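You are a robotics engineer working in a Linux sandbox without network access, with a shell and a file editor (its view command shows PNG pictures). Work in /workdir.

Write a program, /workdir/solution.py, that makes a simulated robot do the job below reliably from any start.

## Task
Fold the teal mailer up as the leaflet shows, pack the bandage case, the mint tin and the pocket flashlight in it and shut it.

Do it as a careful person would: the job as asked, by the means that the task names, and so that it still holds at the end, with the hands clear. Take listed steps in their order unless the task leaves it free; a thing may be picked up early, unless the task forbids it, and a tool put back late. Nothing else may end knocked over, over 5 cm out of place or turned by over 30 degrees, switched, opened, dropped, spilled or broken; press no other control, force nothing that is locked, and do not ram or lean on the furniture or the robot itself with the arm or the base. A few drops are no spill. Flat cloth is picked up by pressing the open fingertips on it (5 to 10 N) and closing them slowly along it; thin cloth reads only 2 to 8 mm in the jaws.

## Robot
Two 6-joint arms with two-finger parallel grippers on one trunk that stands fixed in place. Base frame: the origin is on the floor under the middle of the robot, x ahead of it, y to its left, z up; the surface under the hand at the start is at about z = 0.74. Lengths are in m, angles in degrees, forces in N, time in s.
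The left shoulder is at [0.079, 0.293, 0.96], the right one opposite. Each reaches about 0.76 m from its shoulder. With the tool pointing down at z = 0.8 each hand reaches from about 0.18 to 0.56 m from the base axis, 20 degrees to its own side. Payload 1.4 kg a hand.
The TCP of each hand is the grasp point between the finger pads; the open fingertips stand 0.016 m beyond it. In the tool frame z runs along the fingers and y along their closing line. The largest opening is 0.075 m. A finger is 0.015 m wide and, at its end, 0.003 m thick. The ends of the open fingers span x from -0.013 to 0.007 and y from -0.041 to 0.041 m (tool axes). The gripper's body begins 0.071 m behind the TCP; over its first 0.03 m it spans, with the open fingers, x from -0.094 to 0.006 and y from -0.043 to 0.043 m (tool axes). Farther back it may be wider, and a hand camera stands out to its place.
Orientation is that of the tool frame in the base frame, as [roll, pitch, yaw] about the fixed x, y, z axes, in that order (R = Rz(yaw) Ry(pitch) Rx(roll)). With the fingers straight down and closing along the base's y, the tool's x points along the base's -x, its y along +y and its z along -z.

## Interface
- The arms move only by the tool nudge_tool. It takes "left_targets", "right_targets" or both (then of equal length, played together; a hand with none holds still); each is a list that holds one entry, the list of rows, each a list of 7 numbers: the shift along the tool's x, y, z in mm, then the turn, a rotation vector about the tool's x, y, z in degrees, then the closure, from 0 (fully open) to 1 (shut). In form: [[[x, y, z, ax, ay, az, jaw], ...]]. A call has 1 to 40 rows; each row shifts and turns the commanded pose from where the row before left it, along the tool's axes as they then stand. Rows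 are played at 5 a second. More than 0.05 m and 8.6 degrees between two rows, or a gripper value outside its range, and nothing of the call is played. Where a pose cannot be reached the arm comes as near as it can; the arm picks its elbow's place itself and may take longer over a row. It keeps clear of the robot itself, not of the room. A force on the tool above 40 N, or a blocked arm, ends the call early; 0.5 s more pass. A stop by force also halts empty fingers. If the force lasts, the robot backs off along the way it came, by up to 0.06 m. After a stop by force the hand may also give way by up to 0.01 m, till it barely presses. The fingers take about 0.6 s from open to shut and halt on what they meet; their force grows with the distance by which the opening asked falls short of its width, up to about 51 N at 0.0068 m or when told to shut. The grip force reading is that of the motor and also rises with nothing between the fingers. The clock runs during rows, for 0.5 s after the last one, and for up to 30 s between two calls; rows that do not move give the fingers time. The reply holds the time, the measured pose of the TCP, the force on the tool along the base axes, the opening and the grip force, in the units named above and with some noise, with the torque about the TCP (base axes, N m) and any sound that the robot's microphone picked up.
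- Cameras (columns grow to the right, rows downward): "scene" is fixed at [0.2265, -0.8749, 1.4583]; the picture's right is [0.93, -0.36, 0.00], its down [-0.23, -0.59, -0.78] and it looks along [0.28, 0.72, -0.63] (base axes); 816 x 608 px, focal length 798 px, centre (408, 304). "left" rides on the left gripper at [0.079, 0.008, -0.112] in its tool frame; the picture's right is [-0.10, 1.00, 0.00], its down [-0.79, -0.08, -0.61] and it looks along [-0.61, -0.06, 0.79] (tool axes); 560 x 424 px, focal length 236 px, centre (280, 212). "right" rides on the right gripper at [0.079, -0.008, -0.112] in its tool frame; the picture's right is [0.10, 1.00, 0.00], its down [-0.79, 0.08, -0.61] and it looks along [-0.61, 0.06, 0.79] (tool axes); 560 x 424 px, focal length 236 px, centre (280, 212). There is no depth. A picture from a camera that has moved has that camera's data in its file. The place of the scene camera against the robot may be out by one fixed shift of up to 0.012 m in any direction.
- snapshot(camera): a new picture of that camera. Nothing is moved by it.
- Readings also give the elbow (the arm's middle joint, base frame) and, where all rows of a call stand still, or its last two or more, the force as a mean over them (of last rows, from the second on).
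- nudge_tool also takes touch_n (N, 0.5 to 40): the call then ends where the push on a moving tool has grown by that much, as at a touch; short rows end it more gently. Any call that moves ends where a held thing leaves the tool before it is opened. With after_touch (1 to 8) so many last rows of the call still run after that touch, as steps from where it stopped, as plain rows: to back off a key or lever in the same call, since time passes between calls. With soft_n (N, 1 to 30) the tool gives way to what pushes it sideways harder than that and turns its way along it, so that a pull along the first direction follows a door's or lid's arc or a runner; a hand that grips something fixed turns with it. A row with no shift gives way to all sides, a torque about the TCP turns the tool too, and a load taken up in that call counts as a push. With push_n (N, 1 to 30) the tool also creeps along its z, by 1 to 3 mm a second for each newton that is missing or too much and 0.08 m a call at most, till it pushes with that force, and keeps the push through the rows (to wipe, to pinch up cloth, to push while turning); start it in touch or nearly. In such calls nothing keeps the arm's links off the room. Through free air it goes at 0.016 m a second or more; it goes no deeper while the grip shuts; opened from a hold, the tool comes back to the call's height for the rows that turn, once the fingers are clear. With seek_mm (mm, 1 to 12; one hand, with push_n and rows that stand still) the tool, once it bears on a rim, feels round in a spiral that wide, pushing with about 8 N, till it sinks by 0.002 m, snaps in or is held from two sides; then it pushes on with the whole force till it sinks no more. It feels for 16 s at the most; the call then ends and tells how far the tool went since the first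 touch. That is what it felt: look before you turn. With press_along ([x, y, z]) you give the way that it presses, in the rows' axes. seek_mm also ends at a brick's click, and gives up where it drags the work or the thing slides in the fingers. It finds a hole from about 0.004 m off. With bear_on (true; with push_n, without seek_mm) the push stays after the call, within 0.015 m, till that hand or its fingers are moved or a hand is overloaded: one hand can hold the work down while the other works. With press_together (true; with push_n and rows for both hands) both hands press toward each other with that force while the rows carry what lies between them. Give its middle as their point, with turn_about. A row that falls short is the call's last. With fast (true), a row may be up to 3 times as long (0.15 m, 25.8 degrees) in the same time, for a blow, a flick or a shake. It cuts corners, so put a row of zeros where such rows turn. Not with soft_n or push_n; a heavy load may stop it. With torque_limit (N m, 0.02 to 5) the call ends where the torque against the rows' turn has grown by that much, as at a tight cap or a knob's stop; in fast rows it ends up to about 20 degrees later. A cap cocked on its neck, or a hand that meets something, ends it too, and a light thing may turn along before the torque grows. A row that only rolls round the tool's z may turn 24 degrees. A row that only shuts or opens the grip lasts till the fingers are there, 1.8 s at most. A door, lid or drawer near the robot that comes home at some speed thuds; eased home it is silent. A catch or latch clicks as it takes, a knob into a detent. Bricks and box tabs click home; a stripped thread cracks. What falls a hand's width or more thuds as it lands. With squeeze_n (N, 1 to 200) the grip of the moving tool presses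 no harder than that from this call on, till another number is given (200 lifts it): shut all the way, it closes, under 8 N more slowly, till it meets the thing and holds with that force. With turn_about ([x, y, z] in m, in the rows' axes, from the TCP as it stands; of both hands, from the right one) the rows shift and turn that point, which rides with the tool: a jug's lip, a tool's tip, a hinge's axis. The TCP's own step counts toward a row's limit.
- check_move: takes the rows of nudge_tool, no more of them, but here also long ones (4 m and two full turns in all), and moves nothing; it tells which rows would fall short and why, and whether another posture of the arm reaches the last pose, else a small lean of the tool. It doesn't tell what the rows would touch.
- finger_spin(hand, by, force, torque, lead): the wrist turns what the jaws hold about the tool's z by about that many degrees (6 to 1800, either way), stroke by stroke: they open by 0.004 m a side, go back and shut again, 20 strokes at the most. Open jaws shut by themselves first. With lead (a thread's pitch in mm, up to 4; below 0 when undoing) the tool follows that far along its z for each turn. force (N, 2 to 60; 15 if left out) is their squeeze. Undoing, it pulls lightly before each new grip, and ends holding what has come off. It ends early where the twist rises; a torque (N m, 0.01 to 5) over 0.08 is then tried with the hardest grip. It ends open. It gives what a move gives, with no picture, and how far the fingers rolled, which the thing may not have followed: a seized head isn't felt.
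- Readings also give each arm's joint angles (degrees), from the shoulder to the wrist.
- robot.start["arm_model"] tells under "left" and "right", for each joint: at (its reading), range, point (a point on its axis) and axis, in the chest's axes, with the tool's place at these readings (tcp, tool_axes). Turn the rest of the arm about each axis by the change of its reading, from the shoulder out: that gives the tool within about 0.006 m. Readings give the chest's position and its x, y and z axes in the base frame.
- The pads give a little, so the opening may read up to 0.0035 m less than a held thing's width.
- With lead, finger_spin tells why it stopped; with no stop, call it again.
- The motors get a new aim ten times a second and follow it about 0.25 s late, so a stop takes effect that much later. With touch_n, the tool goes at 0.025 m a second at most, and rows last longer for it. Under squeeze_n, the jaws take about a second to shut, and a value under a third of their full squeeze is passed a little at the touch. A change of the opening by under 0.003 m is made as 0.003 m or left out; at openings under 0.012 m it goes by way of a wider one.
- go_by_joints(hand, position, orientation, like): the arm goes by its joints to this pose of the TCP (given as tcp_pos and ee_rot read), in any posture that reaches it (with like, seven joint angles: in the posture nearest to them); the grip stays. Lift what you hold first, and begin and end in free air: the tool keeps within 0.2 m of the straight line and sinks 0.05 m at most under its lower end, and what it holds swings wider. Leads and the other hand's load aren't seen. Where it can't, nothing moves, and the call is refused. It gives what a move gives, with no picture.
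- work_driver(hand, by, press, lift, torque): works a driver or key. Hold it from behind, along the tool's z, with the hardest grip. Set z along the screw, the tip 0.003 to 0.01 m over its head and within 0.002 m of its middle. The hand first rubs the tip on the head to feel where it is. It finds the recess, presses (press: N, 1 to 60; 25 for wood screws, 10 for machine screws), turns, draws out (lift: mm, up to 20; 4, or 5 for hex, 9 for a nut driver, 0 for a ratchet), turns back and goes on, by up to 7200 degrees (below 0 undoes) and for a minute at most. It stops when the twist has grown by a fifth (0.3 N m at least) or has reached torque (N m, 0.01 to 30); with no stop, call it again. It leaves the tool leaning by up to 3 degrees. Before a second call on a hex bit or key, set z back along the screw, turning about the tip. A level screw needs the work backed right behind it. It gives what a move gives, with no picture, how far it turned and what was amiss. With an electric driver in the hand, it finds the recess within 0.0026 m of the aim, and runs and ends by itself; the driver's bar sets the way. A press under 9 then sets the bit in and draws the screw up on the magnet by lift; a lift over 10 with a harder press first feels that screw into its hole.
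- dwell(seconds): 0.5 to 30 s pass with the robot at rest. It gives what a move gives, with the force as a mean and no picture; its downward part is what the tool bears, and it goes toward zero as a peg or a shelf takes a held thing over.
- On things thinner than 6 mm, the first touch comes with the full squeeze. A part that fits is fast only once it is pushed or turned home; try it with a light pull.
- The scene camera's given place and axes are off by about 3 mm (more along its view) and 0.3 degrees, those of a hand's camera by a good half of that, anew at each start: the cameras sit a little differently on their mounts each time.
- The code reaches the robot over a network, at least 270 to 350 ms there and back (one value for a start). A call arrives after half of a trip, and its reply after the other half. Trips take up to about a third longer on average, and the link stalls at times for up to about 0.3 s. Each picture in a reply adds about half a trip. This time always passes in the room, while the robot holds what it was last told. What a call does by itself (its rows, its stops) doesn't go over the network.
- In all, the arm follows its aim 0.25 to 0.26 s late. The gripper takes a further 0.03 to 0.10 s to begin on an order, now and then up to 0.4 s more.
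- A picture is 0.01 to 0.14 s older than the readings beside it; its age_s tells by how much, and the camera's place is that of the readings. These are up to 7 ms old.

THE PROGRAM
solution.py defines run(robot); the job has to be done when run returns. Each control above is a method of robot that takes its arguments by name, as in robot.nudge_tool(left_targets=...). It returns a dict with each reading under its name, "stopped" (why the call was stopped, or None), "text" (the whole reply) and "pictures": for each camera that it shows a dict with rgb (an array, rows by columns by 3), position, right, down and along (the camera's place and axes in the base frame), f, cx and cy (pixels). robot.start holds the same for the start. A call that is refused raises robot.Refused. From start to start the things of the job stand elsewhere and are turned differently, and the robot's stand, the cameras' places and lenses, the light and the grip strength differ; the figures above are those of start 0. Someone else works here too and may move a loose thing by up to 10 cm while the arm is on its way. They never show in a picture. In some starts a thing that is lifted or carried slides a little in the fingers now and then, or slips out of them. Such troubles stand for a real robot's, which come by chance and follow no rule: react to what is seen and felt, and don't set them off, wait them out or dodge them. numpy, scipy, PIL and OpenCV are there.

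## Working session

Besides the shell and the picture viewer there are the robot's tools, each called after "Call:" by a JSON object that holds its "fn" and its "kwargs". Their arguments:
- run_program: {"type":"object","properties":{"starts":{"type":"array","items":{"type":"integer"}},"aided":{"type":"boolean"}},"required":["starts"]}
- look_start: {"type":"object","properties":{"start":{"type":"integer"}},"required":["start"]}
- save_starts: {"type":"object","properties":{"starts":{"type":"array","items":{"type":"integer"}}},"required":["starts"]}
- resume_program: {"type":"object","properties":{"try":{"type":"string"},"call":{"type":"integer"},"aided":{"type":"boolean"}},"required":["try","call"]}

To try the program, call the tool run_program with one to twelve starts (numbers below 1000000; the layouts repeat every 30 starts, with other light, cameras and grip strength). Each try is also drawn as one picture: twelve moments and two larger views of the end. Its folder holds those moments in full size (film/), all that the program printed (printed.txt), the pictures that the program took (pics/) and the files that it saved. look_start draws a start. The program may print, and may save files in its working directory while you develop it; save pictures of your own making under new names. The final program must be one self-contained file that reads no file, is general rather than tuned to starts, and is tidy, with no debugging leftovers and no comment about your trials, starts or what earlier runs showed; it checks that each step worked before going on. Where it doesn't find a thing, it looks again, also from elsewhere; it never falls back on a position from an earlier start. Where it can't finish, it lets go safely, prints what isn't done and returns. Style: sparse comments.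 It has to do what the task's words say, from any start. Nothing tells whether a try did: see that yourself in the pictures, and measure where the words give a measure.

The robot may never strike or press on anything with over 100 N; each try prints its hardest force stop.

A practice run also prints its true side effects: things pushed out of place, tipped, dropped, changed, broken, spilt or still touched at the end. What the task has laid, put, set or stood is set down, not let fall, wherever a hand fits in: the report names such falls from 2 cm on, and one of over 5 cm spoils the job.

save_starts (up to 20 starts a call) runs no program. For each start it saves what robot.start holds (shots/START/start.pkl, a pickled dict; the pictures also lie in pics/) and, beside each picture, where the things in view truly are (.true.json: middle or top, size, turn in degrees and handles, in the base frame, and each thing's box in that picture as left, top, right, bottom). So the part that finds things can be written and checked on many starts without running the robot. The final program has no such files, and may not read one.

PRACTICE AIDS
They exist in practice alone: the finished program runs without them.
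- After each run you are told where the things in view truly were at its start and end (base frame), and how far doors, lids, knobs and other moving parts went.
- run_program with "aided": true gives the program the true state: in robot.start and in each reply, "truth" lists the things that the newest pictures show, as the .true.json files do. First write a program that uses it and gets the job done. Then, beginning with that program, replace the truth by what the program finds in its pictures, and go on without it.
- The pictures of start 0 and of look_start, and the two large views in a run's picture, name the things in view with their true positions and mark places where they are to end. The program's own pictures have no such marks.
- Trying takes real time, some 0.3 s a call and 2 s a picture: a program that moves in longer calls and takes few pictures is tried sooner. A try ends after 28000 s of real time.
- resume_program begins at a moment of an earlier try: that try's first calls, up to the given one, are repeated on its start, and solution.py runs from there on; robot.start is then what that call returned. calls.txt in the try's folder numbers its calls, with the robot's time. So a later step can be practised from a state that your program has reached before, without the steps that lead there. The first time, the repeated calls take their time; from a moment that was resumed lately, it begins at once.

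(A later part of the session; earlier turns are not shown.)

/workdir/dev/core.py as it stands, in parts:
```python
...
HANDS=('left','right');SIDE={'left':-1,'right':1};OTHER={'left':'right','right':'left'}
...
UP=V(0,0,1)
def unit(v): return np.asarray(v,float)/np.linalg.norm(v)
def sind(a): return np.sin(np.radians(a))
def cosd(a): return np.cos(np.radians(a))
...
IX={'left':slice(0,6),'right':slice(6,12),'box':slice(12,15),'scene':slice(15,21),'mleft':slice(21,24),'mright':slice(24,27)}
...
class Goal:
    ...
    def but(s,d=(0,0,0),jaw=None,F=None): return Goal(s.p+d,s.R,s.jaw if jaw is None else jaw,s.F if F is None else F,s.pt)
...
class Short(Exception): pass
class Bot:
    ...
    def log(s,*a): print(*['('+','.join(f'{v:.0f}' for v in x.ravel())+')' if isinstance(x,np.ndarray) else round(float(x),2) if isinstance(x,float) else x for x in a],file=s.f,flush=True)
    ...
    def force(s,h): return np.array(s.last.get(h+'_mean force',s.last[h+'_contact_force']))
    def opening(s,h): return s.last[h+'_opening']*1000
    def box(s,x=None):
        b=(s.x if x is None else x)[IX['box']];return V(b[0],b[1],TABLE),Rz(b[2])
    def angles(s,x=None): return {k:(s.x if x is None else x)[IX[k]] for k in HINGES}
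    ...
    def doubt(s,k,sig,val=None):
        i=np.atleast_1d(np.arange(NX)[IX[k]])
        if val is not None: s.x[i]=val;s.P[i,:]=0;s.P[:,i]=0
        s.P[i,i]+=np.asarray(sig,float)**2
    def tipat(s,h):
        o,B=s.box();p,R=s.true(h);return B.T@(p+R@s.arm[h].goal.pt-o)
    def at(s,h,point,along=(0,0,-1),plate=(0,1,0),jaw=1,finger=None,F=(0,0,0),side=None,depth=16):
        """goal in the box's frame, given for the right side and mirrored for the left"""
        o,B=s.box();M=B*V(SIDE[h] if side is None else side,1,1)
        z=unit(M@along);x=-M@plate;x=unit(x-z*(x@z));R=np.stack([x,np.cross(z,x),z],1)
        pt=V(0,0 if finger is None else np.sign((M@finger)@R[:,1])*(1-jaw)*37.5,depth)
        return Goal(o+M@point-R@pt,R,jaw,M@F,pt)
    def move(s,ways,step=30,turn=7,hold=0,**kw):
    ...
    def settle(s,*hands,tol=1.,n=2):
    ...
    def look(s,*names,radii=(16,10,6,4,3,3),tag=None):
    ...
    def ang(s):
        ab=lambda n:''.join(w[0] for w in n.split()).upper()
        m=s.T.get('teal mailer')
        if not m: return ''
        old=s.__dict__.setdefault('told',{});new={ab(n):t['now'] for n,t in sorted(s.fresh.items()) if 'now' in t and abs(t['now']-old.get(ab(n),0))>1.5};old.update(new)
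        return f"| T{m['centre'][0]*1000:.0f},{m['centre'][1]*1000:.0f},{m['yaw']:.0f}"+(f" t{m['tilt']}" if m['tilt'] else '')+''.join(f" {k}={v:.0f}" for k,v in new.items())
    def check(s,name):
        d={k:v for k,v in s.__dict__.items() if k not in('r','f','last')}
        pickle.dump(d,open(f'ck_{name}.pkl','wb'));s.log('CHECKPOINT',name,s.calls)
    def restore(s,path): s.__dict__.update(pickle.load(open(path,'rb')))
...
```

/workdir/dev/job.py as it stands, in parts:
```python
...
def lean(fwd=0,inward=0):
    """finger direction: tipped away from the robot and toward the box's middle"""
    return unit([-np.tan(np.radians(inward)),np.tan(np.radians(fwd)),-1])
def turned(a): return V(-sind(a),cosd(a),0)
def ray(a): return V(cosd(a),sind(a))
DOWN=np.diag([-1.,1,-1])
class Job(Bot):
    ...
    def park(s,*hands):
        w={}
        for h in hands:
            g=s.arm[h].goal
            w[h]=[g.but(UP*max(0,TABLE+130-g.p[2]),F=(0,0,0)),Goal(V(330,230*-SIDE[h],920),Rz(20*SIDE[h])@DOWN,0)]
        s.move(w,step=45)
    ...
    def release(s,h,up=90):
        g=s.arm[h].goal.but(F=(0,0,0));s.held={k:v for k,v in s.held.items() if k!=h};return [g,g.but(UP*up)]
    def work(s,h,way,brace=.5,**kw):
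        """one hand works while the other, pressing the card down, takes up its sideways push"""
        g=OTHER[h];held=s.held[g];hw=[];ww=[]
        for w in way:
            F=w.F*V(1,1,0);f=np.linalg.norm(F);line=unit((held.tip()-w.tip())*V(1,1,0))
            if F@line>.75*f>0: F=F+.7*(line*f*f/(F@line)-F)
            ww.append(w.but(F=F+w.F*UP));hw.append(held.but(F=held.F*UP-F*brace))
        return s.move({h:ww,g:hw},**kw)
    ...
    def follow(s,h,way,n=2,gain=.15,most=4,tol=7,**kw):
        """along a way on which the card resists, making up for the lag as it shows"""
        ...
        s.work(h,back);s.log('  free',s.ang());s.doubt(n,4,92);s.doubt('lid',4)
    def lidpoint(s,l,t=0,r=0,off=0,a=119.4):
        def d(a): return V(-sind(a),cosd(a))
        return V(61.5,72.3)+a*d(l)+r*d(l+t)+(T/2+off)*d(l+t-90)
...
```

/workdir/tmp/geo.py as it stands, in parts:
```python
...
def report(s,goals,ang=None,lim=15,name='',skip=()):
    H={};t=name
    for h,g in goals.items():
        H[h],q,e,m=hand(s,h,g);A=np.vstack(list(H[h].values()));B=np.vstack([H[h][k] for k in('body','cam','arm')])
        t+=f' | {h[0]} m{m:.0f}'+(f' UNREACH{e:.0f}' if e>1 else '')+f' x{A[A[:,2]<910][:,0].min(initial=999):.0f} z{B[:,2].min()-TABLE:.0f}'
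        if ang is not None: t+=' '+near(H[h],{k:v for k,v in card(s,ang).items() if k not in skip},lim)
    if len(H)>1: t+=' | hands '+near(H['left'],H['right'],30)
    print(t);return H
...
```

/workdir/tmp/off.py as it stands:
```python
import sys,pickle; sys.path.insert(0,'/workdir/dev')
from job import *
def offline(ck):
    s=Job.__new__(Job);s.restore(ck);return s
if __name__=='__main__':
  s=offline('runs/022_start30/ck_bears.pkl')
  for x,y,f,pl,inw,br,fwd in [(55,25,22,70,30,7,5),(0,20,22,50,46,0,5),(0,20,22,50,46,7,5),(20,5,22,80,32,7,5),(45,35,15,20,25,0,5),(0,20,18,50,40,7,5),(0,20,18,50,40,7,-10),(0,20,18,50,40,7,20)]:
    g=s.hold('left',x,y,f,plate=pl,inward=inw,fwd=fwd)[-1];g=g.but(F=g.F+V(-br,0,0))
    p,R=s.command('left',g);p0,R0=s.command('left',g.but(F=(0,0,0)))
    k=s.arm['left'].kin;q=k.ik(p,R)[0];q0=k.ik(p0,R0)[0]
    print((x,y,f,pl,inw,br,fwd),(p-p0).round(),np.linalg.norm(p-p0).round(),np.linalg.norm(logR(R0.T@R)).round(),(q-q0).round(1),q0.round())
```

Call:
{"fn": "resume_program", "kwargs": {"try": "048_start30", "call": 156, "aided": true}}

```text
start 30: the program ran to its end; ended at 433 s after 65 calls; force stops 0; side effects: welcome box lid is still touched; welcome box flap is still touched; picture: runs/052_start30/film.png
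truly, at the start (base frame, m): teal mailer middle [0.404, -0.029, 0.741], turned -96.0 degrees; bandage case middle [0.353, 0.296, 0.748], turned 60.0 degrees; teal mailer inside top [0.408, -0.029, 0.743], turned -96.0 degrees; mint tin middle [0.558, 0.266, 0.748], turned 144.0 degrees; pocket flashlight middle [0.424, -0.342, 0.748], turned -22.0 degrees; teal mailer left front ear middle [0.323, 0.108, 0.741], turned to -0.0 degrees (shut 90.0, open 0.0); teal mailer right front ear middle [0.295, -0.145, 0.741], turned to -0.0 degrees (shut 90.0, open 0.0); teal mailer front wall middle [0.308, -0.018, 0.741], turned to 0.0 degrees (shut 90.0, open 0.0); teal mailer right outer wall middle [0.389, -0.167, 0.741], turned to 0.0 degrees (shut 90.0, open 0.0); teal mailer left outer wall middle [0.42, 0.109, 0.741], turned to 0.0 degrees (shut 90.0, open 0.0); teal mailer left wall top middle [0.424, 0.148, 0.741], turned to 0.0 degrees (shut 90.0, open 0.0); teal mailer right wall top middle [0.385, -0.206, 0.741], turned to 0.0 degrees (shut 90.0, open 0.0); teal mailer left inner wall middle [0.428, 0.186, 0.741], turned to 0.0 degrees (shut 90.0, open 0.0); teal mailer right inner wall middle [0.38, -0.244, 0.741], turned to 0.0 degrees (shut 90.0, open 0.0); teal mailer right back ear middle [0.485, -0.166, 0.741], turned to 0.0 degrees (shut 90.0, open 0.0); teal mailer back wall middle [0.501, -0.04, 0.741], turned to -0.0 degrees (shut 90.0, open 0.0)
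truly, at the end (base frame, m): teal mailer middle [0.406, 0.001, 0.769], turned -90.0 degrees; bandage case middle [0.353, 0.296, 0.748], turned 60.0 degrees; mint tin middle [0.558, 0.266, 0.748], turned 144.0 degrees; pocket flashlight middle [0.424, -0.342, 0.748], turned -22.0 degrees; teal mailer tuck flap middle [0.278, 0.002, 0.843], turned to -14.2 degrees (shut 90.0, open 0.0); teal mailer front wall middle [0.335, 0.002, 0.773], turned to 89.5 degrees (shut 90.0, open 0.0); teal mailer lid middle [0.369, 0.002, 0.85], turned to 71.5 degrees (shut 90.0, open 0.0); teal mailer right lid wing middle [0.372, -0.09, 0.823], turned to 90.4 degrees (shut 90.0, open 0.0); teal mailer right wall top middle [0.373, -0.098, 0.833], turned to 79.2 degrees (shut 90.0, open 0.0); teal mailer right front ear middle [0.359, -0.098, 0.784], turned to 89.6 degrees (shut 90.0, open 0.0); teal mailer right inner wall middle [0.389, -0.095, 0.802], turned to 100.1 degrees (shut 90.0, open 0.0); teal mailer right outer wall middle [0.389, -0.102, 0.801], turned to 89.7 degrees (shut 90.0, open 0.0); teal mailer left lid wing middle [0.374, 0.093, 0.823], turned to 90.9 degrees (shut 90.0, open 0.0); teal mailer back wall middle [0.445, 0.001, 0.828], turned to 91.1 degrees (shut 90.0, open 0.0); teal mailer left wall top middle [0.375, 0.102, 0.832], turned to 89.0 degrees (shut 90.0, open 0.0); teal mailer left outer wall middle [0.391, 0.105, 0.801], turned to 89.6 degrees (shut 90.0, open 0.0)
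truly, parts that move: teal mailer left front ear turns from 90 (shut) to 0 (open) degrees: -0 at the start, -0 to 89.9 on the way, 89.5 at the end; teal mailer right front ear turns from 90 (shut) to 0 (open) degrees: -0 at the start, -0 to 90 on the way, 89.6 at the end; teal mailer front wall turns from 90 (shut) to 0 (open) degrees: 0 at the start, 0 to 89.5 on the way, 89.5 at the end; teal mailer right outer wall turns from 90 (shut) to 0 (open) degrees: 0 at the start, 0 to 90.3 on the way, 89.7 at the end; teal mailer left outer wall turns from 90 (shut) to 0 (open) degrees: 0 at the start, 0 to 90.3 on the way, 89.6 at the end; teal mailer left wall top turns from 90 (shut) to 0 (open) degrees: 0 at the start, 0 to 91 on the way, 89 at the end; teal mailer right wall top turns from 90 (shut) to 0 (open) degrees: 0 at the start, 0 to 80.6 on the way, 79.2 at the end; teal mailer left inner wall turns from 90 (shut) to 0 (open) degrees: 0 at the start, 0 to 90.4 on the way, 90.4 at the end
```

```bash
cd /workdir; tmp/lg ''
```

```text
look wall [(140, 301), (108, 164)] med 0.44 box (425,-12,-94) front=89 back=89 fearR=90 bearR=90 outerR=90 topR=90 innerR=90 fearL=90 bearL=90 outerL=90 topL=90 innerL=90
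  wall (102,-28,56) 8.9 (0,-0,1) | T415,-12,-93 BW=89 FW=89 LIW=88 LOW=90 LWT=91 RFE=90 RIW=100 ROW=90 RWT=80
look carry [(140, 292), (86, 156)] med 0.3 box (428,-1,-87) 
| T418,3,-86
look wingL [(203, 295), (189, 238)] med 0.33 box (428,-0,-87) 
  follow (-134,33,121) (1,2,4) 33.2 | T415,4,-85 t1 BW=91 LLW=26 RBE=90
  follow (-114,24,127) (-3,-4,-2) 55.1 | T414,5,-84 t1 LLW=53 L=5
  follow (-90,14,124) (-4,3,1) 55.1 | T414,4,-84 t1 LLW=96 L=1
  follow (-66,16,125) (-5,7,-0) 45.4 | T415,4,-84 t1 LLW=123 L=-2
  follow (-68,21,124) (-3,1,1) 45.4 | T415,4,-84 t1 BW=90 LLW=125
  flat (-48,58,124) 8.1 | T415,4,-85 t1 LLW=172
  free | T415,4,-85 LLW=91 L=0
CHECKPOINT wingL 178
look wall [(185, 304), (113, 166)] med 0.99 box (427,-0,-87) lid=3 wingL=92
  wall (-102,-28,52) 8.9 (1,-0,-0) | T415,5,-85 LFE=90
look carry [(223, 293), (87, 153)] med 0.56 box (411,11,-108) 
| T402,16,-107 t1 LIW=90
look wingR [(173, 299), (163, 242)] med 0.69 box (411,12,-108) 
  follow (134,27,125) (-0,6,-0) 32.9 | T395,17,-109 RLW=36
  follow (118,17,127) (-0,0,-2) 54.8 | T394,17,-109 RLW=57
  follow (92,11,126) (1,3,-1) 54.8 | T394,17,-109 RLW=90
  follow (70,13,124) (0,7,1) 45.9 | T395,18,-109 RLW=115
  follow (69,25,128) (2,-5,-3) 45.9 | T395,17,-109 L=-2 RLW=122
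  flat (50,56,124) 7.3 | T397,18,-108 L=-0 RLW=172
  free | T397,18,-108 RLW=90
look carry [(222, 309), (80, 147)] med 0.33 box (427,-0,-90) wingR=90
| T417,4,-90
look end [(145, 309), (183, 230), (183, 227)] med 0.63 box (426,-0,-90) 
| T415,2,-90 LWT=89
CHECKPOINT wings 209
look lower [(136, 300), (151, 187)] med 0.51 box (426,0,-90) 
  follow (41,39,229) (1,7,11) 61.0 | T415,2,-90 BW=91 L=10 TF=3
  follow (44,-6,213) (-2,5,13) 61.0 | T410,2,-90 t21 L=3
  follow (43,-42,202) (-1,-0,-1) 61.0 | T409,2,-90 t25 L=10
  follow (41,-63,187) (1,-9,-17) 61.3 | T407,2,-90 t26 L=21 TF=-7
  follow (41,-65,182) (1,-8,-13) 61.3 | T408,1,-90 t25 L=24
  follow (41,-69,176) (1,-4,-7) 61.3 | T407,2,-90 t25 L=28 TF=-5
  follow (41,-96,130) (1,3,1) 60.5 | T406,2,-90 t28 L=56 TF=0
  follow (41,-96,100) (1,-8,-12) 60.5 | T406,1,-90 t27 L=72 TF=-14
CHECKPOINT low 221
```

```bash
cd /workdir; python3 - <<'E'
t=open('dev/job.py').read()
i=t.index("    def lidpoint(")
t=t[:i]+'''    def press_wall(s,h):
        def P(z,F=0): return s.at(h,(98.5,15,74+z),lean(5,25),turned(15),F=(0,0,-F))
        s.move({h:[P(60).but(s.box()[1]@V(30*SIDE[h],0,0)),P(25)]},step=45);s.look('scene',h,tag='rim')
        s.move({h:[P(8)]});s.settle(h,tol=1.5,n=3);s.log('  over',s.tipat(h))
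        s.held={**s.held,h:P(0,17)};s.move({h:[P(0),s.held[h]]},step=5,hold=1);s.log('  rim',s.tipat(h),s.force(h),s.ang())
    def lidway(s,h,l0,r=44,tilt=44):
        H=V(61.5,72.3)
        def d(a): return V(-sind(a),cosd(a))
        def ontuck(l,t,r=r,off=0): return H+119.4*d(l)+r*d(l+t)+(T/2+off)*d(l+t-90)
        def onlid(l,off=0): return H+97*d(l)+(T/2+off)*d(l-90)
        def G(p,gap,F=(0,0),finger=-1,tilt=tilt): return s.at(h,(10,*p),lean(tilt),(-1,0,0),1-gap/75,(0,finger,0),(0,*F))
        def push(l,t,lid,tuck):
            u,v=ontuck(l,t)-H,r*d(l+t);return np.linalg.solve([[-u[1],u[0]],[-v[1],v[0]]],[lid,tuck])
        def behind(l,off=0): return ontuck(l,3,r,2+off+20*np.tan(np.radians(max(0,tilt+12-l))))
        come=[G(behind(l0,25)+(0,50),20),G(behind(l0,12),20)]
        down=[G(behind(l),20,1.5*d(l+90)) for l in np.linspace(l0,87,9)]
        bend=[G(ontuck(l,t,off=1.5),58,4.5*min(1,t/15)*d(l+t+90)) for l,t in((88,8),(88,20),(87,35),(85,50),(81,65))]
        rise=[G(ontuck(l,t,off=1.5),58,push(l,t,100,210)) for l,t in((74,78),(66,90),(58,101),(52,110),(51,116))]
        def both(l,t,r):
            p=ontuck(l,t,r);v=onlid(l)-p;return G(p,np.linalg.norm(v),push(l,t,260,150),-1,np.degrees(np.arctan2(v[1],v[0])))
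        enter=[both(53,116,r),both(59,114,r),both(65,111,r-2),both(68,108,r-4)]
        home=[G(onlid(l),gap,F*d(l+90),1,a) for l,a,gap,F in((72,40,60,4),(78,36,72,5),(84,32,72,6),(90,30,72,8),(90,30,72,12))]
        return come,down,bend,rise,enter,home,[G(onlid(90),72,finger=1,tilt=30),G(onlid(90,80),72,finger=1,tilt=30)]
    def shut(s,h):
        g=OTHER[h];s.press_wall(g)
        def way(): return s.lidway(h,s.x[IX['lid']]+s.x[IX['back']]-90)
        s.move({h:[s.arm[h].goal.but(UP*110),way()[0][0]]},step=45);s.look('scene',h,tag='shut')
        come,down,bend,rise,enter,home,off=way()
        s.move({h:come});s.work(h,down,step=25);s.log('  down',s.tipat(h),s.ang());s.check('down')
        s.follow(h,bend+rise,n=2,step=12,tol=6);s.check('risen')
        s.follow(h,enter,n=1,step=12,tol=12,gain=.08)
        for u in(home[:2],home[2:]): s.work(h,u,step=12,hold=2);s.log('  home',s.tipat(h),s.force(h),s.ang())
        s.move({h:off,g:s.release(g,60)});s.log('  free',s.ang());s.doubt('lid',2,90);s.doubt('tuck',1,90)
'''
open('dev/job.py','w').write(t)
E
cat > solution.py <<'E'
import sys; sys.path.insert(0,'/workdir/dev')
from job import *
def run(robot):
    s=Job(robot);s.restore('/workdir/runs/052_start30/ck_wings.pkl')
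    s.shut('right');s.park(*HANDS);s.look('scene',*HANDS,tag='end');s.log(s.ang())
E
python3 - <<'E'
import numpy as np
d=lambda a:np.array([-np.sin(np.radians(a)),np.cos(np.radians(a))])
H=np.array([61.5,72.3]);C=np.array([-62.75,71.7])
for t in range(10,111,10):
    for l in np.arange(90,40,-.5):
        K=H+119.4*d(l);v=C-K
        if v@d(l+t+90)>1.25 or v@d(l+t)>64: print(t,l,round(v@d(l+t)),end='; ');break
E
```

```text
10 89.0 5; 20 88.5 6; 30 88.0 7; 40 87.5 7; 50 86.5 9; 60 85.5 11; 70 83.5 15; 80 79.5 23; 90 72.0 39; 100 59.5 65; 110 59.5 64; 
```

Call:
{"fn": "resume_program", "kwargs": {"try": "052_start30", "call": 209, "aided": true}}

```text
start 30: the program ran to its end; ended at 464 s after 33 calls; force stops 0; side effects: none; picture: runs/053_start30/film.png
truly, at the start (base frame, m): teal mailer middle [0.404, -0.029, 0.741], turned -96.0 degrees; bandage case middle [0.353, 0.296, 0.748], turned 60.0 degrees; teal mailer inside top [0.408, -0.029, 0.743], turned -96.0 degrees; mint tin middle [0.558, 0.266, 0.748], turned 144.0 degrees; pocket flashlight middle [0.424, -0.342, 0.748], turned -22.0 degrees; teal mailer left front ear middle [0.323, 0.108, 0.741], turned to -0.0 degrees (shut 90.0, open 0.0); teal mailer right front ear middle [0.295, -0.145, 0.741], turned to -0.0 degrees (shut 90.0, open 0.0); teal mailer front wall middle [0.308, -0.018, 0.741], turned to 0.0 degrees (shut 90.0, open 0.0); teal mailer right outer wall middle [0.389, -0.167, 0.741], turned to 0.0 degrees (shut 90.0, open 0.0); teal mailer left outer wall middle [0.42, 0.109, 0.741], turned to 0.0 degrees (shut 90.0, open 0.0); teal mailer left wall top middle [0.424, 0.148, 0.741], turned to 0.0 degrees (shut 90.0, open 0.0); teal mailer right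 wall top middle [0.385, -0.206, 0.741], turned to 0.0 degrees (shut 90.0, open 0.0); teal mailer left inner wall middle [0.428, 0.186, 0.741], turned to 0.0 degrees (shut 90.0, open 0.0); teal mailer right inner wall middle [0.38, -0.244, 0.741], turned to 0.0 degrees (shut 90.0, open 0.0); teal mailer right back ear middle [0.485, -0.166, 0.741], turned to 0.0 degrees (shut 90.0, open 0.0); teal mailer back wall middle [0.501, -0.04, 0.741], turned to -0.0 degrees (shut 90.0, open 0.0)
truly, at the end (base frame, m): bandage case middle [0.353, 0.296, 0.748], turned 60.0 degrees; mint tin middle [0.558, 0.266, 0.748], turned 144.0 degrees; pocket flashlight middle [0.424, -0.342, 0.748], turned -22.0 degrees; teal mailer right wall top middle [0.373, -0.117, 0.803], turned to 79.1 degrees (shut 90.0, open 0.0); teal mailer right lid wing middle [0.356, -0.108, 0.8], turned to 90.1 degrees (shut 90.0, open 0.0); teal mailer right outer wall middle [0.409, -0.12, 0.803], turned to 89.7 degrees (shut 90.0, open 0.0); teal mailer left lid wing middle [0.357, 0.075, 0.8], turned to 90.7 degrees (shut 90.0, open 0.0); teal mailer left outer wall middle [0.41, 0.087, 0.803], turned to 89.6 degrees (shut 90.0, open 0.0); teal mailer lid middle [0.336, -0.016, 0.817], turned to 49.5 degrees (shut 90.0, open 0.0); teal mailer back wall middle [0.409, -0.017, 0.864], turned to 91.0 degrees (shut 90.0, open 0.0); teal mailer tuck flap middle [0.278, -0.016, 0.746], turned to 0.0 degrees (shut 90.0, open 0.0)
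truly, parts that move: teal mailer left front ear turns from 90 (shut) to 0 (open) degrees: -0 at the start, -0 to 89.6 on the way, 89.6 at the end; teal mailer right front ear turns from 90 (shut) to 0 (open) degrees: -0 at the start, -0 to -0 on the way, -0 at the end; teal mailer front wall turns from 90 (shut) to 0 (open) degrees: 0 at the start, 0 to 91.1 on the way, 90.6 at the end; teal mailer right outer wall turns from 90 (shut) to 0 (open) degrees: 0 at the start, 0 to 90.3 on the way, 89.7 at the end; teal mailer left outer wall turns from 90 (shut) to 0 (open) degrees: 0 at the start, 0 to 90.3 on the way, 89.6 at the end; teal mailer left wall top turns from 90 (shut) to 0 (open) degrees: 0 at the start, 0 to 91 on the way, 88.9 at the end; teal mailer right wall top turns from 90 (shut) to 0 (open) degrees: 0 at the start, 0 to 80.6 on the way, 79.1 at the end; teal mailer left inner wall turns from 90 (shut) to 0 (open) degrees: 0 at the start, 0 to 90.5 on the way, 90.5 at the end
```

```bash
cd /workdir; tmp/lg ''
```

```text
look rim [(107, 288), (49, 180)] med 0.85 box (426,-0,-90) 
  over (-99,15,82)
  rim (-128,-13,19) (1,-0,0) | T416,-10,-92
LIMIT right 0.0 (17,13,79,90,90,-8) (330,-230,1014)
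look shut [(85, 293), (42, 111)] med 0.85 box (426,-0,-91) 
  down (11,-104,81) | T388,-14,-86 LBE=90 L=88 TF=3
CHECKPOINT down 219
  follow (11,-98,77) (-1,-2,-12) 57.0 | T393,-13,-87 TF=7
  follow (10,-99,77) (-0,-2,-11) 57.0 | T393,-13,-87
  follow (10,-99,76) (-0,-2,-11) 57.0 | T393,-13,-87 TF=9
  follow (9,-80,75) (1,-10,-22) 56.7 | T410,-7,-83 FW=91 L=89 TF=12
  follow (9,-81,75) (1,-10,-22) 56.7 | T410,-7,-83
  follow (9,-81,75) (1,-10,-22) 56.7 | T411,-7,-83
  follow (9,-68,79) (1,-9,-11) 57.2 | T422,-9,-85 TF=6
  follow (9,-68,79) (1,-9,-11) 57.2 | T422,-9,-85
  follow (9,-68,79) (1,-9,-11) 57.2 | T422,-9,-85
  follow (16,-63,84) (-6,5,12) 57.5 | T424,-11,-84 L=88 TF=2
  follow (9,-55,95) (1,-3,-0) 57.5 | T426,-10,-85 L=82
  follow (9,-41,104) (1,-2,1) 57.5 | T428,-10,-85 L=77
CHECKPOINT risen 231
  follow (11,-41,99) (-1,-3,2) 41.8 | T427,-11,-84 L=79
  follow (11,-44,90) (-1,-4,0) 41.8 | T427,-11,-84 L=84
  follow (11,-47,83) (-1,-4,-2) 41.6 | T427,-11,-84 t2 L=87
  follow (11,-48,81) (-1,-5,-4) 41.6 | T427,-11,-84 t3
  home (9,-33,107) (-2,-1,10) | T419,-7,-85 t39 BW=91 TF=0
  home (9,-29,103) (-3,-2,22) | T421,-7,-85 t36
  free | T442,-17,-90 t92 L=49
look end [(5, 253), (37, 217), (43, 240)] med 0.7 box (426,-0,-91) lid=90 tuck=90
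| T445,-17,-90 t90
```

```bash
cd /workdir; cat > tmp/t3.py <<'E'
from geo import *
s=offline('/workdir/runs/052_start30/ck_wings.pkl')
A=s.angles()
for pl,inw,Y in((15,25,15),(-10,26,15),(-20,22,30),(-30,20,30),(-45,15,30)):
    g=s.at('left',(98.5,Y,74),lean(5,inw),turned(pl))
    for l in(0,30): report(s,{'left':g},{**A,'lid':l},name=f'{pl},{inw},{Y} l{l}',skip=('topL','outerL','innerL','fearL','bearL'))
come,down,bend,rise,enter,home,off=s.lidway('right',0)
g=s.at('left',(98.5,30,74),lean(5,22),turned(-20))
for w,l,t in((come[0],0,0),(come[1],0,0),(down[0],0,3),(down[3],33,3),(down[-1],87,3),(bend[-1],81,65),(rise[-1],51,116),(home[-1],90,90)):
    report(s,{'right':w,'left':g},{**A,'lid':l,'tuck':t},lim=6,name=f'{l},{t}',skip=('topL','outerL','innerL','fearL','bearL'))
E
python3 tmp/t3.py
```

```text
15,25,15 l0 | l m49 x336 z135 body/lid 0, body/wingL 1, body/tuck 1, f-/lid 4, f-/wingL 4, f+/wingL 10
15,25,15 l30 | l m49 x336 z135 body/lid 3, f-/wingL 4, body/wingL 4, f+/wingL 6, f-/lid 7, body/tuck 9, f+/lid 13
-10,26,15 l0 | l m51 x421 z133 body/wingL 8, f-/wingL 12, body/lid 15
-10,26,15 l30 | l m51 x421 z133 f-/wingL 4, body/lid 6, body/wingL 6, f+/wingL 7, body/tuck 12
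-20,22,30 l0 | l m47 x429 z134 body/wingL 2, f-/wingL 8, body/lid 10, f+/wingL 12
-20,22,30 l30 | l m47 x429 z134 f-/wingL 3, f+/wingL 5, f-/lid 11
-30,20,30 l0 | l m46 x423 z132 body/wingL 1, f-/wingL 7, body/lid 11, f+/wingL 11
-30,20,30 l30 | l m46 x423 z132 f-/wingL 2, f+/wingL 4, f-/lid 9
-45,15,30 l0 | l m45 x414 z136 body/wingL 1, f-/wingL 4, body/lid 7, f+/wingL 8
-45,15,30 l30 | l m45 x414 z136 cam/tuck 1, f-/wingL 1, f+/wingL 3, f-/lid 5
0,0 | r m26 x999 z328  | l m47 x429 z134 body/wingL 2 | hands 
0,0 | r m43 x999 z278 f+/tuck 5 | l m47 x429 z134 body/wingL 2 | hands 
0,3 | r m44 x999 z277 f+/tuck 1 | l m47 x429 z134 body/wingL 2 | hands 
33,3 | r m50 x999 z255 f+/tuck 2 | l m47 x429 z134 f-/wingL 3, f+/wingL 5 | hands 
87,3 | r m48 x215 z121 f+/tuck 1 | l m47 x429 z134 f-/wingL 2, f-/lid 3, f+/wingL 4, f+/lid 4 | hands 
81,65 | r m50 x233 z109 f+/tuck 2 | l m47 x429 z134 f-/wingL 2, f-/lid 3, f+/wingL 5, f+/lid 6 | hands 
51,116 | r m52 x303 z158 f+/tuck 4 | l m47 x429 z134 f-/wingL 3, f+/wingL 5 | hands cam/body 13, cam/f- 16
90,90 | r m63 x262 z109 f-/lid 1 | l m47 x429 z134 f-/wingL 3, f-/lid 4, f+/wingL 5, f+/lid 5 | hands 
```

```bash
cd /workdir; python3 - <<'E'
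t=open('dev/job.py').read()
t=t.replace("def P(z,F=0): return s.at(h,(98.5,15,74+z),lean(5,25),turned(15),F=(0,0,-F))","def P(z,F=0,t=8): return s.at(h,(98,22,74+z),lean(5,31),turned(-8),F=F*lean(0,t))")
t=t.replace("s.move({h:[P(0),s.held[h]]},step=5,hold=1)","s.move({h:[P(0),P(-1,3,25),P(0,7,20),s.held[h]]},step=5,hold=1)")
t=t.replace("s.at(h,(10,*p),lean(tilt)","s.at(h,(20,*p),lean(tilt)")
t=t.replace("s.move({h:[s.arm[h].goal.but(UP*110),way()[0][0]]},step=45)","s.move({h:[s.arm[h].goal.but(UP*40),way()[0][0].but(s.box()[1]@V(130*SIDE[h],-60,0)),way()[0][0]]},step=45)")
t=t.replace("s.log('  rim',s.tipat(h),s.force(h),s.ang())","s.log('  rim',s.tipat(h),s.force(h),s.ang())\n        if s.tipat(h)[2]<66: raise Short('off the rim')")
open('dev/job.py','w').write(t)
E
```

```text
(no output)
```

Call:
{"fn": "resume_program", "kwargs": {"try": "052_start30", "call": 209, "aided": true}}

```text
start 30: the program ran to its end; ended at 467 s after 35 calls; force stops 0; side effects: none; picture: runs/054_start30/film.png
truly, at the start (base frame, m): teal mailer middle [0.404, -0.029, 0.741], turned -96.0 degrees; bandage case middle [0.353, 0.296, 0.748], turned 60.0 degrees; teal mailer inside top [0.408, -0.029, 0.743], turned -96.0 degrees; mint tin middle [0.558, 0.266, 0.748], turned 144.0 degrees; pocket flashlight middle [0.424, -0.342, 0.748], turned -22.0 degrees; teal mailer left front ear middle [0.323, 0.108, 0.741], turned to -0.0 degrees (shut 90.0, open 0.0); teal mailer right front ear middle [0.295, -0.145, 0.741], turned to -0.0 degrees (shut 90.0, open 0.0); teal mailer front wall middle [0.308, -0.018, 0.741], turned to 0.0 degrees (shut 90.0, open 0.0); teal mailer right outer wall middle [0.389, -0.167, 0.741], turned to 0.0 degrees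 (shut 90.0, open 0.0); teal mailer left outer wall middle [0.42, 0.109, 0.741], turned to 0.0 degrees (shut 90.0, open 0.0); teal mailer left wall top middle [0.424, 0.148, 0.741], turned to 0.0 degrees (shut 90.0, open 0.0); teal mailer right wall top middle [0.385, -0.206, 0.741], turned to 0.0 degrees (shut 90.0, open 0.0); teal mailer left inner wall middle [0.428, 0.186, 0.741], turned to 0.0 degrees (shut 90.0, open 0.0); teal mailer right inner wall middle [0.38, -0.244, 0.741], turned to 0.0 degrees (shut 90.0, open 0.0); teal mailer right back ear middle [0.485, -0.166, 0.741], turned to 0.0 degrees (shut 90.0, open 0.0); teal mailer back wall middle [0.501, -0.04, 0.741], turned to -0.0 degrees (shut 90.0, open 0.0)
truly, at the end (base frame, m): teal mailer middle [0.422, 0.0, 0.741], turned -86.0 degrees; bandage case middle [0.353, 0.296, 0.748], turned 60.0 degrees; mint tin middle [0.558, 0.266, 0.748], turned 144.0 degrees; pocket flashlight middle [0.424, -0.342, 0.748], turned -22.0 degrees; teal mailer left lid wing middle [0.411, 0.091, 0.823], turned to 90.9 degrees (shut 90.0, open 0.0); teal mailer right lid wing middle [0.424, -0.092, 0.823], turned to 90.4 degrees (shut 90.0, open 0.0); teal mailer left wall top middle [0.415, 0.1, 0.813], turned to 89.6 degrees (shut 90.0, open 0.0); teal mailer right wall top middle [0.429, -0.1, 0.813], turned to 79.2 degrees (shut 90.0, open 0.0); teal mailer left outer wall middle [0.415, 0.103, 0.777], turned to 89.6 degrees (shut 90.0, open 0.0); teal mailer right outer wall middle [0.429, -0.103, 0.777], turned to 89.7 degrees (shut 90.0, open 0.0); teal mailer left inner wall middle [0.415, 0.096, 0.778], turned to 89.8 degrees (shut 90.0, open 0.0); teal mailer right inner wall middle [0.429, -0.096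, 0.779], turned to 100.2 degrees (shut 90.0, open 0.0); teal mailer tuck flap middle [0.353, -0.005, 0.891], turned to 9.7 degrees (shut 90.0, open 0.0); teal mailer lid middle [0.432, 0.001, 0.846], turned to 55.7 degrees (shut 90.0, open 0.0); teal mailer front wall middle [0.361, -0.004, 0.777], turned to 90.9 degrees (shut 90.0, open 0.0)
truly, parts that move: teal mailer left front ear turns from 90 (shut) to 0 (open) degrees: -0 at the start, -0 to 90 on the way, 89.6 at the end; teal mailer right front ear turns from 90 (shut) to 0 (open) degrees: -0 at the start, -0 to 89.6 on the way, 89.6 at the end; teal mailer front wall turns from 90 (shut) to 0 (open) degrees: 0 at the start, 0 to 91.1 on the way, 90.9 at the end; teal mailer right outer wall turns from 90 (shut) to 0 (open) degrees: 0 at the start, 0 to 89.7 on the way, 89.7 at the end; teal mailer left outer wall turns from 90 (shut) to 0 (open) degrees: 0 at the start, 0 to 90.3 on the way, 89.6 at the end; teal mailer left wall top turns from 90 (shut) to 0 (open) degrees: 0 at the start, 0 to 90.6 on the way, 89.6 at the end; teal mailer right wall top turns from 90 (shut) to 0 (open) degrees: 0 at the start, 0 to 79.3 on the way, 79.2 at the end; teal mailer left inner wall turns from 90 (shut) to 0 (open) degrees: 0 at the start, 0 to 90.4 on the way, 89.8 at the end
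```

```bash
cd /workdir; tmp/lg ''
```

```text
look rim [(203, 297), (81, 155)] med 0.64 box (426,-1,-91) 
  over (-98,22,81)
  rim (-99,20,67) (0,3,15) | T415,0,-90
look shut [(216, 316), (71, 125)] med 0.61 box (425,-1,-91) wingL=90
  down (19,-103,82) | T415,0,-90 BW=91 LBE=90 L=86 TF=5
CHECKPOINT down 222
  follow (20,-108,61) (0,7,4) 57.5 | T415,0,-90 L=88 TF=20
  follow (20,-107,61) (-0,7,4) 57.5 | T415,0,-90
  follow (20,-106,61) (-0,6,4) 57.5 | T415,0,-90
  follow (23,-89,60) (-3,-2,-6) 57.8 | T421,1,-87 FW=91 TF=28
  follow (20,-88,58) (0,-3,-5) 57.5 | T421,1,-87 TF=30
  follow (19,-64,76) (1,-12,-8) 57.5 | T424,1,-86 TF=14
  follow (18,-64,76) (2,-12,-8) 57.5 | T424,1,-86
  follow (18,-68,74) (2,-9,-7) 57.5 | T424,1,-86
  follow (26,-66,83) (-6,8,13) 57.5 | T424,1,-86 L=85
  follow (18,-55,96) (2,-3,-0) 57.5 | T424,1,-86 L=80
  follow (19,-41,106) (1,-3,-1) 57.5 | T424,1,-86 L=75 TF=13
CHECKPOINT risen 233
  follow (20,-43,98) (-0,-0,3) 41.8 | T424,0,-86 L=79
  follow (21,-46,90) (-1,-2,0) 41.8 | T424,0,-86 L=83
  follow (21,-46,82) (-1,-5,-1) 41.8 | T424,0,-86 L=86
  follow (20,-49,79) (-0,-4,-2) 41.8 | T424,0,-86 L=88
  home (20,-38,90) (-0,-1,5) | T424,0,-86 TF=31
  home (22,-45,73) (-4,-1,15) | T424,0,-86 LWT=91 TF=9
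  free | T422,0,-86 L=56
look end [(105, 265), (95, 246), (143, 220)] med 0.81 box (425,-1,-91) lid=90 tuck=90
| T422,0,-86
```

```bash
cd /workdir
python3 - <<'E'
t=open('dev/job.py').read()
i=t.index("    def lidway(")
t=t[:i]+'''    def lidangle(s): return s.x[IX['lid']]+s.x[IX['back']]-90
    def tuck(s,h):
        def G(l,t,jaw=1,out=0,tilt=None):
            tilt=l+t if tilt is None else tilt
            return s.at(h,(30,*(corner(l)+45*swung(l+t)+out*swung(tilt))),(0,*-swung(tilt)),(-1,0,0),jaw)
        l,t=s.lidangle(),s.x[IX['tuck']];a=max(30,l+t)
        s.move({h:[s.arm[h].goal.but(UP*40),G(l,t,.3,50,a).but(s.box()[1]@V(130*SIDE[h],-60,0)),G(l,t,.3,50,a)]},step=45);s.look('scene',h,tag='tuck')
        l,t=s.lidangle(),s.x[IX['tuck']];a=max(30,l+t);l1=l+(a-l-t)*.4
        s.move({h:[G(l,t,.3,25,a),G(l,t,.3,0,a)]});s.settle(h,tol=2.5)
        s.move({h:[G(l1,a-l1,.75),G(l1,a-l1)]},hold=3,squeeze_n=200);s.log('  pinch',s.tipat(h),s.opening(h),s.ang())
        s.move({h:[G(l1+(-15-l1)*u,a-l1+(114-a+l1)*u) for u in np.linspace(0,1,9)]},hold=1,turn=6);s.log('  swung',s.tipat(h),s.opening(h),s.ang())
        s.move({h:[G(-8,88),G(0,60),G(0,60,.6),G(0,60,.6),G(0,60,.6,40)]});s.log('  free',s.ang());s.doubt('tuck',6,60);s.doubt('lid',5,0)
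    def lidway(s,h,l0,t0,r=44):
        def ontuck(l,t,off=0): return corner(l)+r*swung(l+t)+(T/2+off)*swung(l+t-90)
        def onlid(l,off=0): return corner(l)-22*swung(l)+(T/2+off)*swung(l-90)
        def G(p,tilt,gap,F=(0,0),finger=-1): return s.at(h,(20,*p),lean(tilt),(-1,0,0),1-gap/75,(0,finger,0),(0,*F))
        def both(l,t):
            tilt=max(30,l-8);p=ontuck(l,t);c=ray(tilt);n=swung(l-90)
            gap=(corner(l)-p)@c+T if tilt>l else (onlid(l)-p)@n/(c@n)
            return G(p,tilt,gap,2*swung(l+90)-4*swung(l))
        l1=max(l0+8,21);come=[G(ontuck(l0,t0,45),30,70),G(ontuck(l0,t0,8),30,70)]
        bend=[G(ontuck(l0+(l1-l0)*u,t0+(116-t0)*u,1),30,70,-4.5*min(1,2*u)*unit(swung(l0)+swung(l1+t0-90+u*40))) for u in np.linspace(0,1,7)]
        ride=[both(l,116) for l in np.linspace(l1,53,6)]+[both(59,114),both(65,111),both(68,108)]
        home=[G(onlid(l),a,gap,F*swung(l+90),1) for l,a,gap,F in((72,48,55,4),(78,40,70,5),(84,32,72,6),(90,30,72,8),(90,30,72,12))]
        return come,bend,ride,home,[G(onlid(90),30,72,finger=1),G(onlid(90,80),30,72,finger=1)]
    def shut(s,h):
        def way(): return s.lidway(h,s.lidangle(),s.x[IX['tuck']])
        s.move({h:[s.arm[h].goal.but(UP*30),way()[0][0]]},step=45);s.look('scene',h,tag='shut')
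        come,bend,ride,home,off=way()
        s.move({h:come});s.follow(h,bend[1:],n=2,step=12,tol=7);s.follow(h,ride,n=2,step=12,tol=9,gain=.1)
        for u in(home[:2],home[2:]): s.work(h,u,step=12,hold=2);s.log('  home',s.tipat(h),s.force(h),s.ang())
        s.move({h:off,OTHER[h]:s.release(OTHER[h],60)});s.log('  free',s.ang());s.doubt('lid',2,90);s.doubt('tuck',1,90)
'''
t=t.replace("DOWN=np.diag","def swung(a): return V(-sind(a),cosd(a))\ndef corner(l): return V(61.5,72.3)+119.4*swung(l)\nDOWN=np.diag")
t=t.replace("s.tipat(h)[2]<66","s.tipat(h)[2]<58")
open('dev/job.py','w').write(t)
E
cat > solution.py <<'E'
import sys; sys.path.insert(0,'/workdir/dev')
from job import *
def run(robot):
    s=Job(robot);s.restore('/workdir/runs/052_start30/ck_wings.pkl')
    s.press_wall('left');s.tuck('right');s.check('tuck');s.shut('right');s.park(*HANDS);s.look('scene',*HANDS,tag='end');s.log(s.ang())
E
```

```text
(no output)
```

Call:
{"fn": "resume_program", "kwargs": {"try": "052_start30", "call": 209, "aided": true}}

```text
start 30: the program ran to its end; ended at 471 s after 34 calls; force stops 0; side effects: welcome box lid is still touched; welcome box flap is still touched; picture: runs/055_start30/film.png
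truly, at the start (base frame, m): teal mailer middle [0.404, -0.029, 0.741], turned -96.0 degrees; bandage case middle [0.353, 0.296, 0.748], turned 60.0 degrees; teal mailer inside top [0.408, -0.029, 0.743], turned -96.0 degrees; mint tin middle [0.558, 0.266, 0.748], turned 144.0 degrees; pocket flashlight middle [0.424, -0.342, 0.748], turned -22.0 degrees; teal mailer left front ear middle [0.323, 0.108, 0.741], turned to -0.0 degrees (shut 90.0, open 0.0); teal mailer right front ear middle [0.295, -0.145, 0.741], turned to -0.0 degrees (shut 90.0, open 0.0); teal mailer front wall middle [0.308, -0.018, 0.741], turned to 0.0 degrees (shut 90.0, open 0.0); teal mailer right outer wall middle [0.389, -0.167, 0.741], turned to 0.0 degrees (shut 90.0, open 0.0); teal mailer left outer wall middle [0.42, 0.109, 0.741], turned to 0.0 degrees (shut 90.0, open 0.0); teal mailer left wall top middle [0.424, 0.148, 0.741], turned to 0.0 degrees (shut 90.0, open 0.0); teal mailer right wall top middle [0.385, -0.206, 0.741], turned to 0.0 degrees (shut 90.0, open 0.0); teal mailer left inner wall middle [0.428, 0.186, 0.741], turned to 0.0 degrees (shut 90.0, open 0.0); teal mailer right inner wall middle [0.38, -0.244, 0.741], turned to 0.0 degrees (shut 90.0, open 0.0); teal mailer right back ear middle [0.485, -0.166, 0.741], turned to 0.0 degrees (shut 90.0, open 0.0); teal mailer back wall middle [0.501, -0.04, 0.741], turned to -0.0 degrees (shut 90.0, open 0.0)
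truly, at the end (base frame, m): teal mailer middle [0.374, -0.236, 0.742], turned -151.0 degrees; bandage case middle [0.353, 0.296, 0.748], turned 60.0 degrees; mint tin middle [0.558, 0.266, 0.748], turned 144.0 degrees; pocket flashlight middle [0.424, -0.342, 0.748], turned -22.0 degrees; teal mailer tuck flap middle [0.357, -0.206, 0.92], turned to 47.6 degrees (shut 90.0, open 0.0); teal mailer lid middle [0.388, -0.261, 0.863], turned to 31.2 degrees (shut 90.0, open 0.0); teal mailer right lid wing middle [0.297, -0.287, 0.85], turned to 90.3 degrees (shut 90.0, open 0.0); teal mailer right wall top middle [0.287, -0.285, 0.813], turned to 79.2 degrees (shut 90.0, open 0.0); teal mailer front wall middle [0.344, -0.182, 0.777], turned to 89.4 degrees (shut 90.0, open 0.0); teal mailer left lid wing middle [0.457, -0.197, 0.85], turned to 90.8 degrees (shut 90.0, open 0.0); teal mailer right inner wall middle [0.29, -0.284, 0.779], turned to 100.1 degrees (shut 90.0, open 0.0); teal mailer right outer wall middle [0.284, -0.287, 0.777], turned to 89.7 degrees (shut 90.0, open 0.0); teal mailer back wall middle [0.404, -0.29, 0.777], turned to 90.7 degrees (shut 90.0, open 0.0); teal mailer left wall top middle [0.461, -0.187, 0.813], turned to 91.2 degrees (shut 90.0, open 0.0); teal mailer left front ear middle [0.445, -0.157, 0.776], turned to 89.5 degrees (shut 90.0, open 0.0); teal mailer left outer wall middle [0.464, -0.186, 0.777], turned to 89.6 degrees (shut 90.0, open 0.0)
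truly, parts that move: teal mailer left front ear turns from 90 (shut) to 0 (open) degrees: -0 at the start, -0 to 90 on the way, 89.5 at the end; teal mailer right front ear turns from 90 (shut) to 0 (open) degrees: -0 at the start, -0 to 89.6 on the way, 89.6 at the end; teal mailer front wall turns from 90 (shut) to 0 (open) degrees: 0 at the start, 0 to 89.5 on the way, 89.4 at the end; teal mailer right outer wall turns from 90 (shut) to 0 (open) degrees: 0 at the start, 0 to 89.7 on the way, 89.7 at the end; teal mailer left outer wall turns from 90 (shut) to 0 (open) degrees: 0 at the start, 0 to 90.3 on the way, 89.6 at the end; teal mailer left wall top turns from 90 (shut) to 0 (open) degrees: 0 at the start, 0 to 92.2 on the way, 91.2 at the end; teal mailer right wall top turns from 90 (shut) to 0 (open) degrees: 0 at the start, 0 to 79.3 on the way, 79.2 at the end; teal mailer left inner wall turns from 90 (shut) to 0 (open) degrees: 0 at the start, 0 to 90.4 on the way, 88.2 at the end
  return _methods._mean(a, axis=axis, dtype=dtype,
  ret = ret.dtype.type(ret / rcount)
```

```bash
cd /workdir; tmp/lg ''
```

```text
look rim [(203, 297), (81, 155)] med 0.64 box (426,-1,-91) 
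  over (-98,21,78)
  rim (-98,20,67) (1,1,15) | T415,0,-90
look tuck [(206, 304), (185, 220)] med 0.51 box (425,-1,-91) 
  pinch (29,15,227) 2.2 | T415,0,-90 BW=91 L=12 TF=17
LIMIT right 0.01 (55,49,122,-89,144,-100) (469,-32,925)
  swung (22,58,183) 2.4 | T415,0,-90 t2 BW=87 LIW=88 LWT=92 L=-14 TF=113
  free | T417,0,-89 BW=89 L=2 TF=59
CHECKPOINT tuck 224
look shut [(176, 297), (93, 157)] med 0.52 box (425,-1,-91) tuck=62
  follow (20,1,191) (0,2,4) 69.4 | T417,0,-89 BW=91 L=8 TF=86
  follow (19,-7,172) (1,-2,1) 69.4 | T417,0,-89 L=13 TF=101
  follow (20,-11,152) (0,-2,1) 69.4 | T417,0,-89 TF=118
  follow (20,-25,143) (-0,4,0) 42.7 | T417,0,-89 L=28 TF=113
  follow (20,-34,125) (0,-1,-2) 42.9 | T417,0,-89 L=39 TF=115
  follow (19,-44,99) (1,1,2) 42.9 | T417,0,-89 LLW=93 L=54
  follow (19,-49,77) (1,-2,2) 42.7 | T417,0,-89 L=65 TF=114
  follow (20,-51,71) (-0,-2,2) 42.7 | T417,0,-89 LLW=95 L=68 TF=112
  home (19,-16,122) (4,-1,9) | T417,0,-89 FW=85 L=59 TF=102
  home (19,-10,114) (2,-1,22) | T417,0,-89
  free | T393,-6,-92 FW=89 LLW=91 L=40 TF=67
look end [(0, 254), (0, 236), (0, 221)] med nan box (425,-1,-91) lid=90 tuck=90
| T374,-236,-151 L=31 TF=48
```

```bash
cd /workdir; python3 - <<'E'
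t=open('dev/job.py').read()
t=t.replace("def lidway(s,h,l0,t0,r=44):","def lidway(s,h,l0,t0,r=41):")
t=t.replace("+[both(59,114),both(65,111),both(68,108)]","+[both(60,114),both(66,110)]")
t=t.replace("((72,48,55,4),(78,40,70,5),(84,32,72,6),(90,30,72,8),(90,30,72,12))","((66,42,42,2.5),(67,28,48,3),(72,26,66,4),(80,26,72,5),(90,26,72,7),(90,26,72,11))")
t=t.replace("[G(onlid(90),30,72,finger=1),G(onlid(90,80),30,72,finger=1)]","[G(onlid(90),26,72,finger=1),G(onlid(90,80),26,72,finger=1)]")
t=t.replace("for u in(home[:2],home[2:])","for u in(home[:2],home[2:4],home[4:])")
t=t.replace("G(l1+(-15-l1)*u,a-l1+(114-a+l1)*u)","G(l1+(-18-l1)*u,a-l1+(112-a+l1)*u)")
open('dev/job.py','w').write(t)
E
cat > solution.py <<'E'
import sys; sys.path.insert(0,'/workdir/dev')
from job import *
def run(robot):
    s=Job(robot);s.restore('/workdir/runs/055_start30/ck_tuck.pkl')
    s.shut('right');s.park(*HANDS);s.look('scene',*HANDS,tag='end');s.log(s.ang());robot.dwell(seconds=10)
E
```

```text
(no output)
```

Call:
{"fn": "resume_program", "kwargs": {"try": "055_start30", "call": 224, "aided": true}}

```text
start 30: the program ran to its end; ended at 483 s after 20 calls; force stops 0; side effects: none; picture: runs/056_start30/film.png
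truly, at the start (base frame, m): teal mailer middle [0.404, -0.029, 0.741], turned -96.0 degrees; bandage case middle [0.353, 0.296, 0.748], turned 60.0 degrees; teal mailer inside top [0.408, -0.029, 0.743], turned -96.0 degrees; mint tin middle [0.558, 0.266, 0.748], turned 144.0 degrees; pocket flashlight middle [0.424, -0.342, 0.748], turned -22.0 degrees; teal mailer left front ear middle [0.323, 0.108, 0.741], turned to -0.0 degrees (shut 90.0, open 0.0); teal mailer right front ear middle [0.295, -0.145, 0.741], turned to -0.0 degrees (shut 90.0, open 0.0); teal mailer front wall middle [0.308, -0.018, 0.741], turned to 0.0 degrees (shut 90.0, open 0.0); teal mailer right outer wall middle [0.389, -0.167, 0.741], turned to 0.0 degrees (shut 90.0, open 0.0); teal mailer left outer wall middle [0.42, 0.109, 0.741], turned to 0.0 degrees (shut 90.0, open 0.0); teal mailer left wall top middle [0.424, 0.148, 0.741], turned to 0.0 degrees (shut 90.0, open 0.0); teal mailer right wall top middle [0.385, -0.206, 0.741], turned to 0.0 degrees (shut 90.0, open 0.0); teal mailer left inner wall middle [0.428, 0.186, 0.741], turned to 0.0 degrees (shut 90.0, open 0.0); teal mailer right inner wall middle [0.38, -0.244, 0.741], turned to 0.0 degrees (shut 90.0, open 0.0); teal mailer right back ear middle [0.485, -0.166, 0.741], turned to 0.0 degrees (shut 90.0, open 0.0); teal mailer back wall middle [0.501, -0.04, 0.741], turned to -0.0 degrees (shut 90.0, open 0.0)
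truly, at the end (base frame, m): bandage case middle [0.353, 0.296, 0.748], turned 60.0 degrees; mint tin middle [0.558, 0.266, 0.748], turned 144.0 degrees; pocket flashlight middle [0.424, -0.342, 0.748], turned -22.0 degrees; teal mailer right wall top middle [0.418, -0.101, 0.813], turned to 79.2 degrees (shut 90.0, open 0.0); teal mailer left wall top middle [0.415, 0.1, 0.812], turned to 91.8 degrees (shut 90.0, open 0.0); teal mailer right outer wall middle [0.418, -0.104, 0.777], turned to 89.7 degrees (shut 90.0, open 0.0); teal mailer left outer wall middle [0.415, 0.103, 0.777], turned to 89.6 degrees (shut 90.0, open 0.0); teal mailer right inner wall middle [0.418, -0.097, 0.779], turned to 100.1 degrees (shut 90.0, open 0.0); teal mailer right lid wing middle [0.42, -0.092, 0.784], turned to 90.3 degrees (shut 90.0, open 0.0); teal mailer left lid wing middle [0.417, 0.091, 0.784], turned to 91.0 degrees (shut 90.0, open 0.0); teal mailer left inner wall middle [0.415, 0.096, 0.777], turned to 87.6 degrees (shut 90.0, open 0.0); teal mailer front wall middle [0.355, -0.001, 0.777], turned to 89.4 degrees (shut 90.0, open 0.0); teal mailer lid middle [0.417, 0.0, 0.81], turned to 91.4 degrees (shut 90.0, open 0.0); teal mailer tuck flap middle [0.358, -0.001, 0.776], turned to 88.2 degrees (shut 90.0, open 0.0)
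truly, parts that move: teal mailer left front ear turns from 90 (shut) to 0 (open) degrees: -0 at the start, -0 to 90 on the way, 89.5 at the end; teal mailer right front ear turns from 90 (shut) to 0 (open) degrees: -0 at the start, -0 to -0 on the way, -0 at the end; teal mailer front wall turns from 90 (shut) to 0 (open) degrees: 0 at the start, 0 to 89.5 on the way, 89.4 at the end; teal mailer right outer wall turns from 90 (shut) to 0 (open) degrees: 0 at the start, 0 to 89.7 on the way, 89.7 at the end; teal mailer left outer wall turns from 90 (shut) to 0 (open) degrees: 0 at the start, 0 to 90.3 on the way, 89.6 at the end; teal mailer left wall top turns from 90 (shut) to 0 (open) degrees: 0 at the start, 0 to 92.8 on the way, 91.8 at the end; teal mailer right wall top turns from 90 (shut) to 0 (open) degrees: 0 at the start, 0 to 79.3 on the way, 79.2 at the end; teal mailer left inner wall turns from 90 (shut) to 0 (open) degrees: 0 at the start, 0 to 90.4 on the way, 87.6 at the end
```

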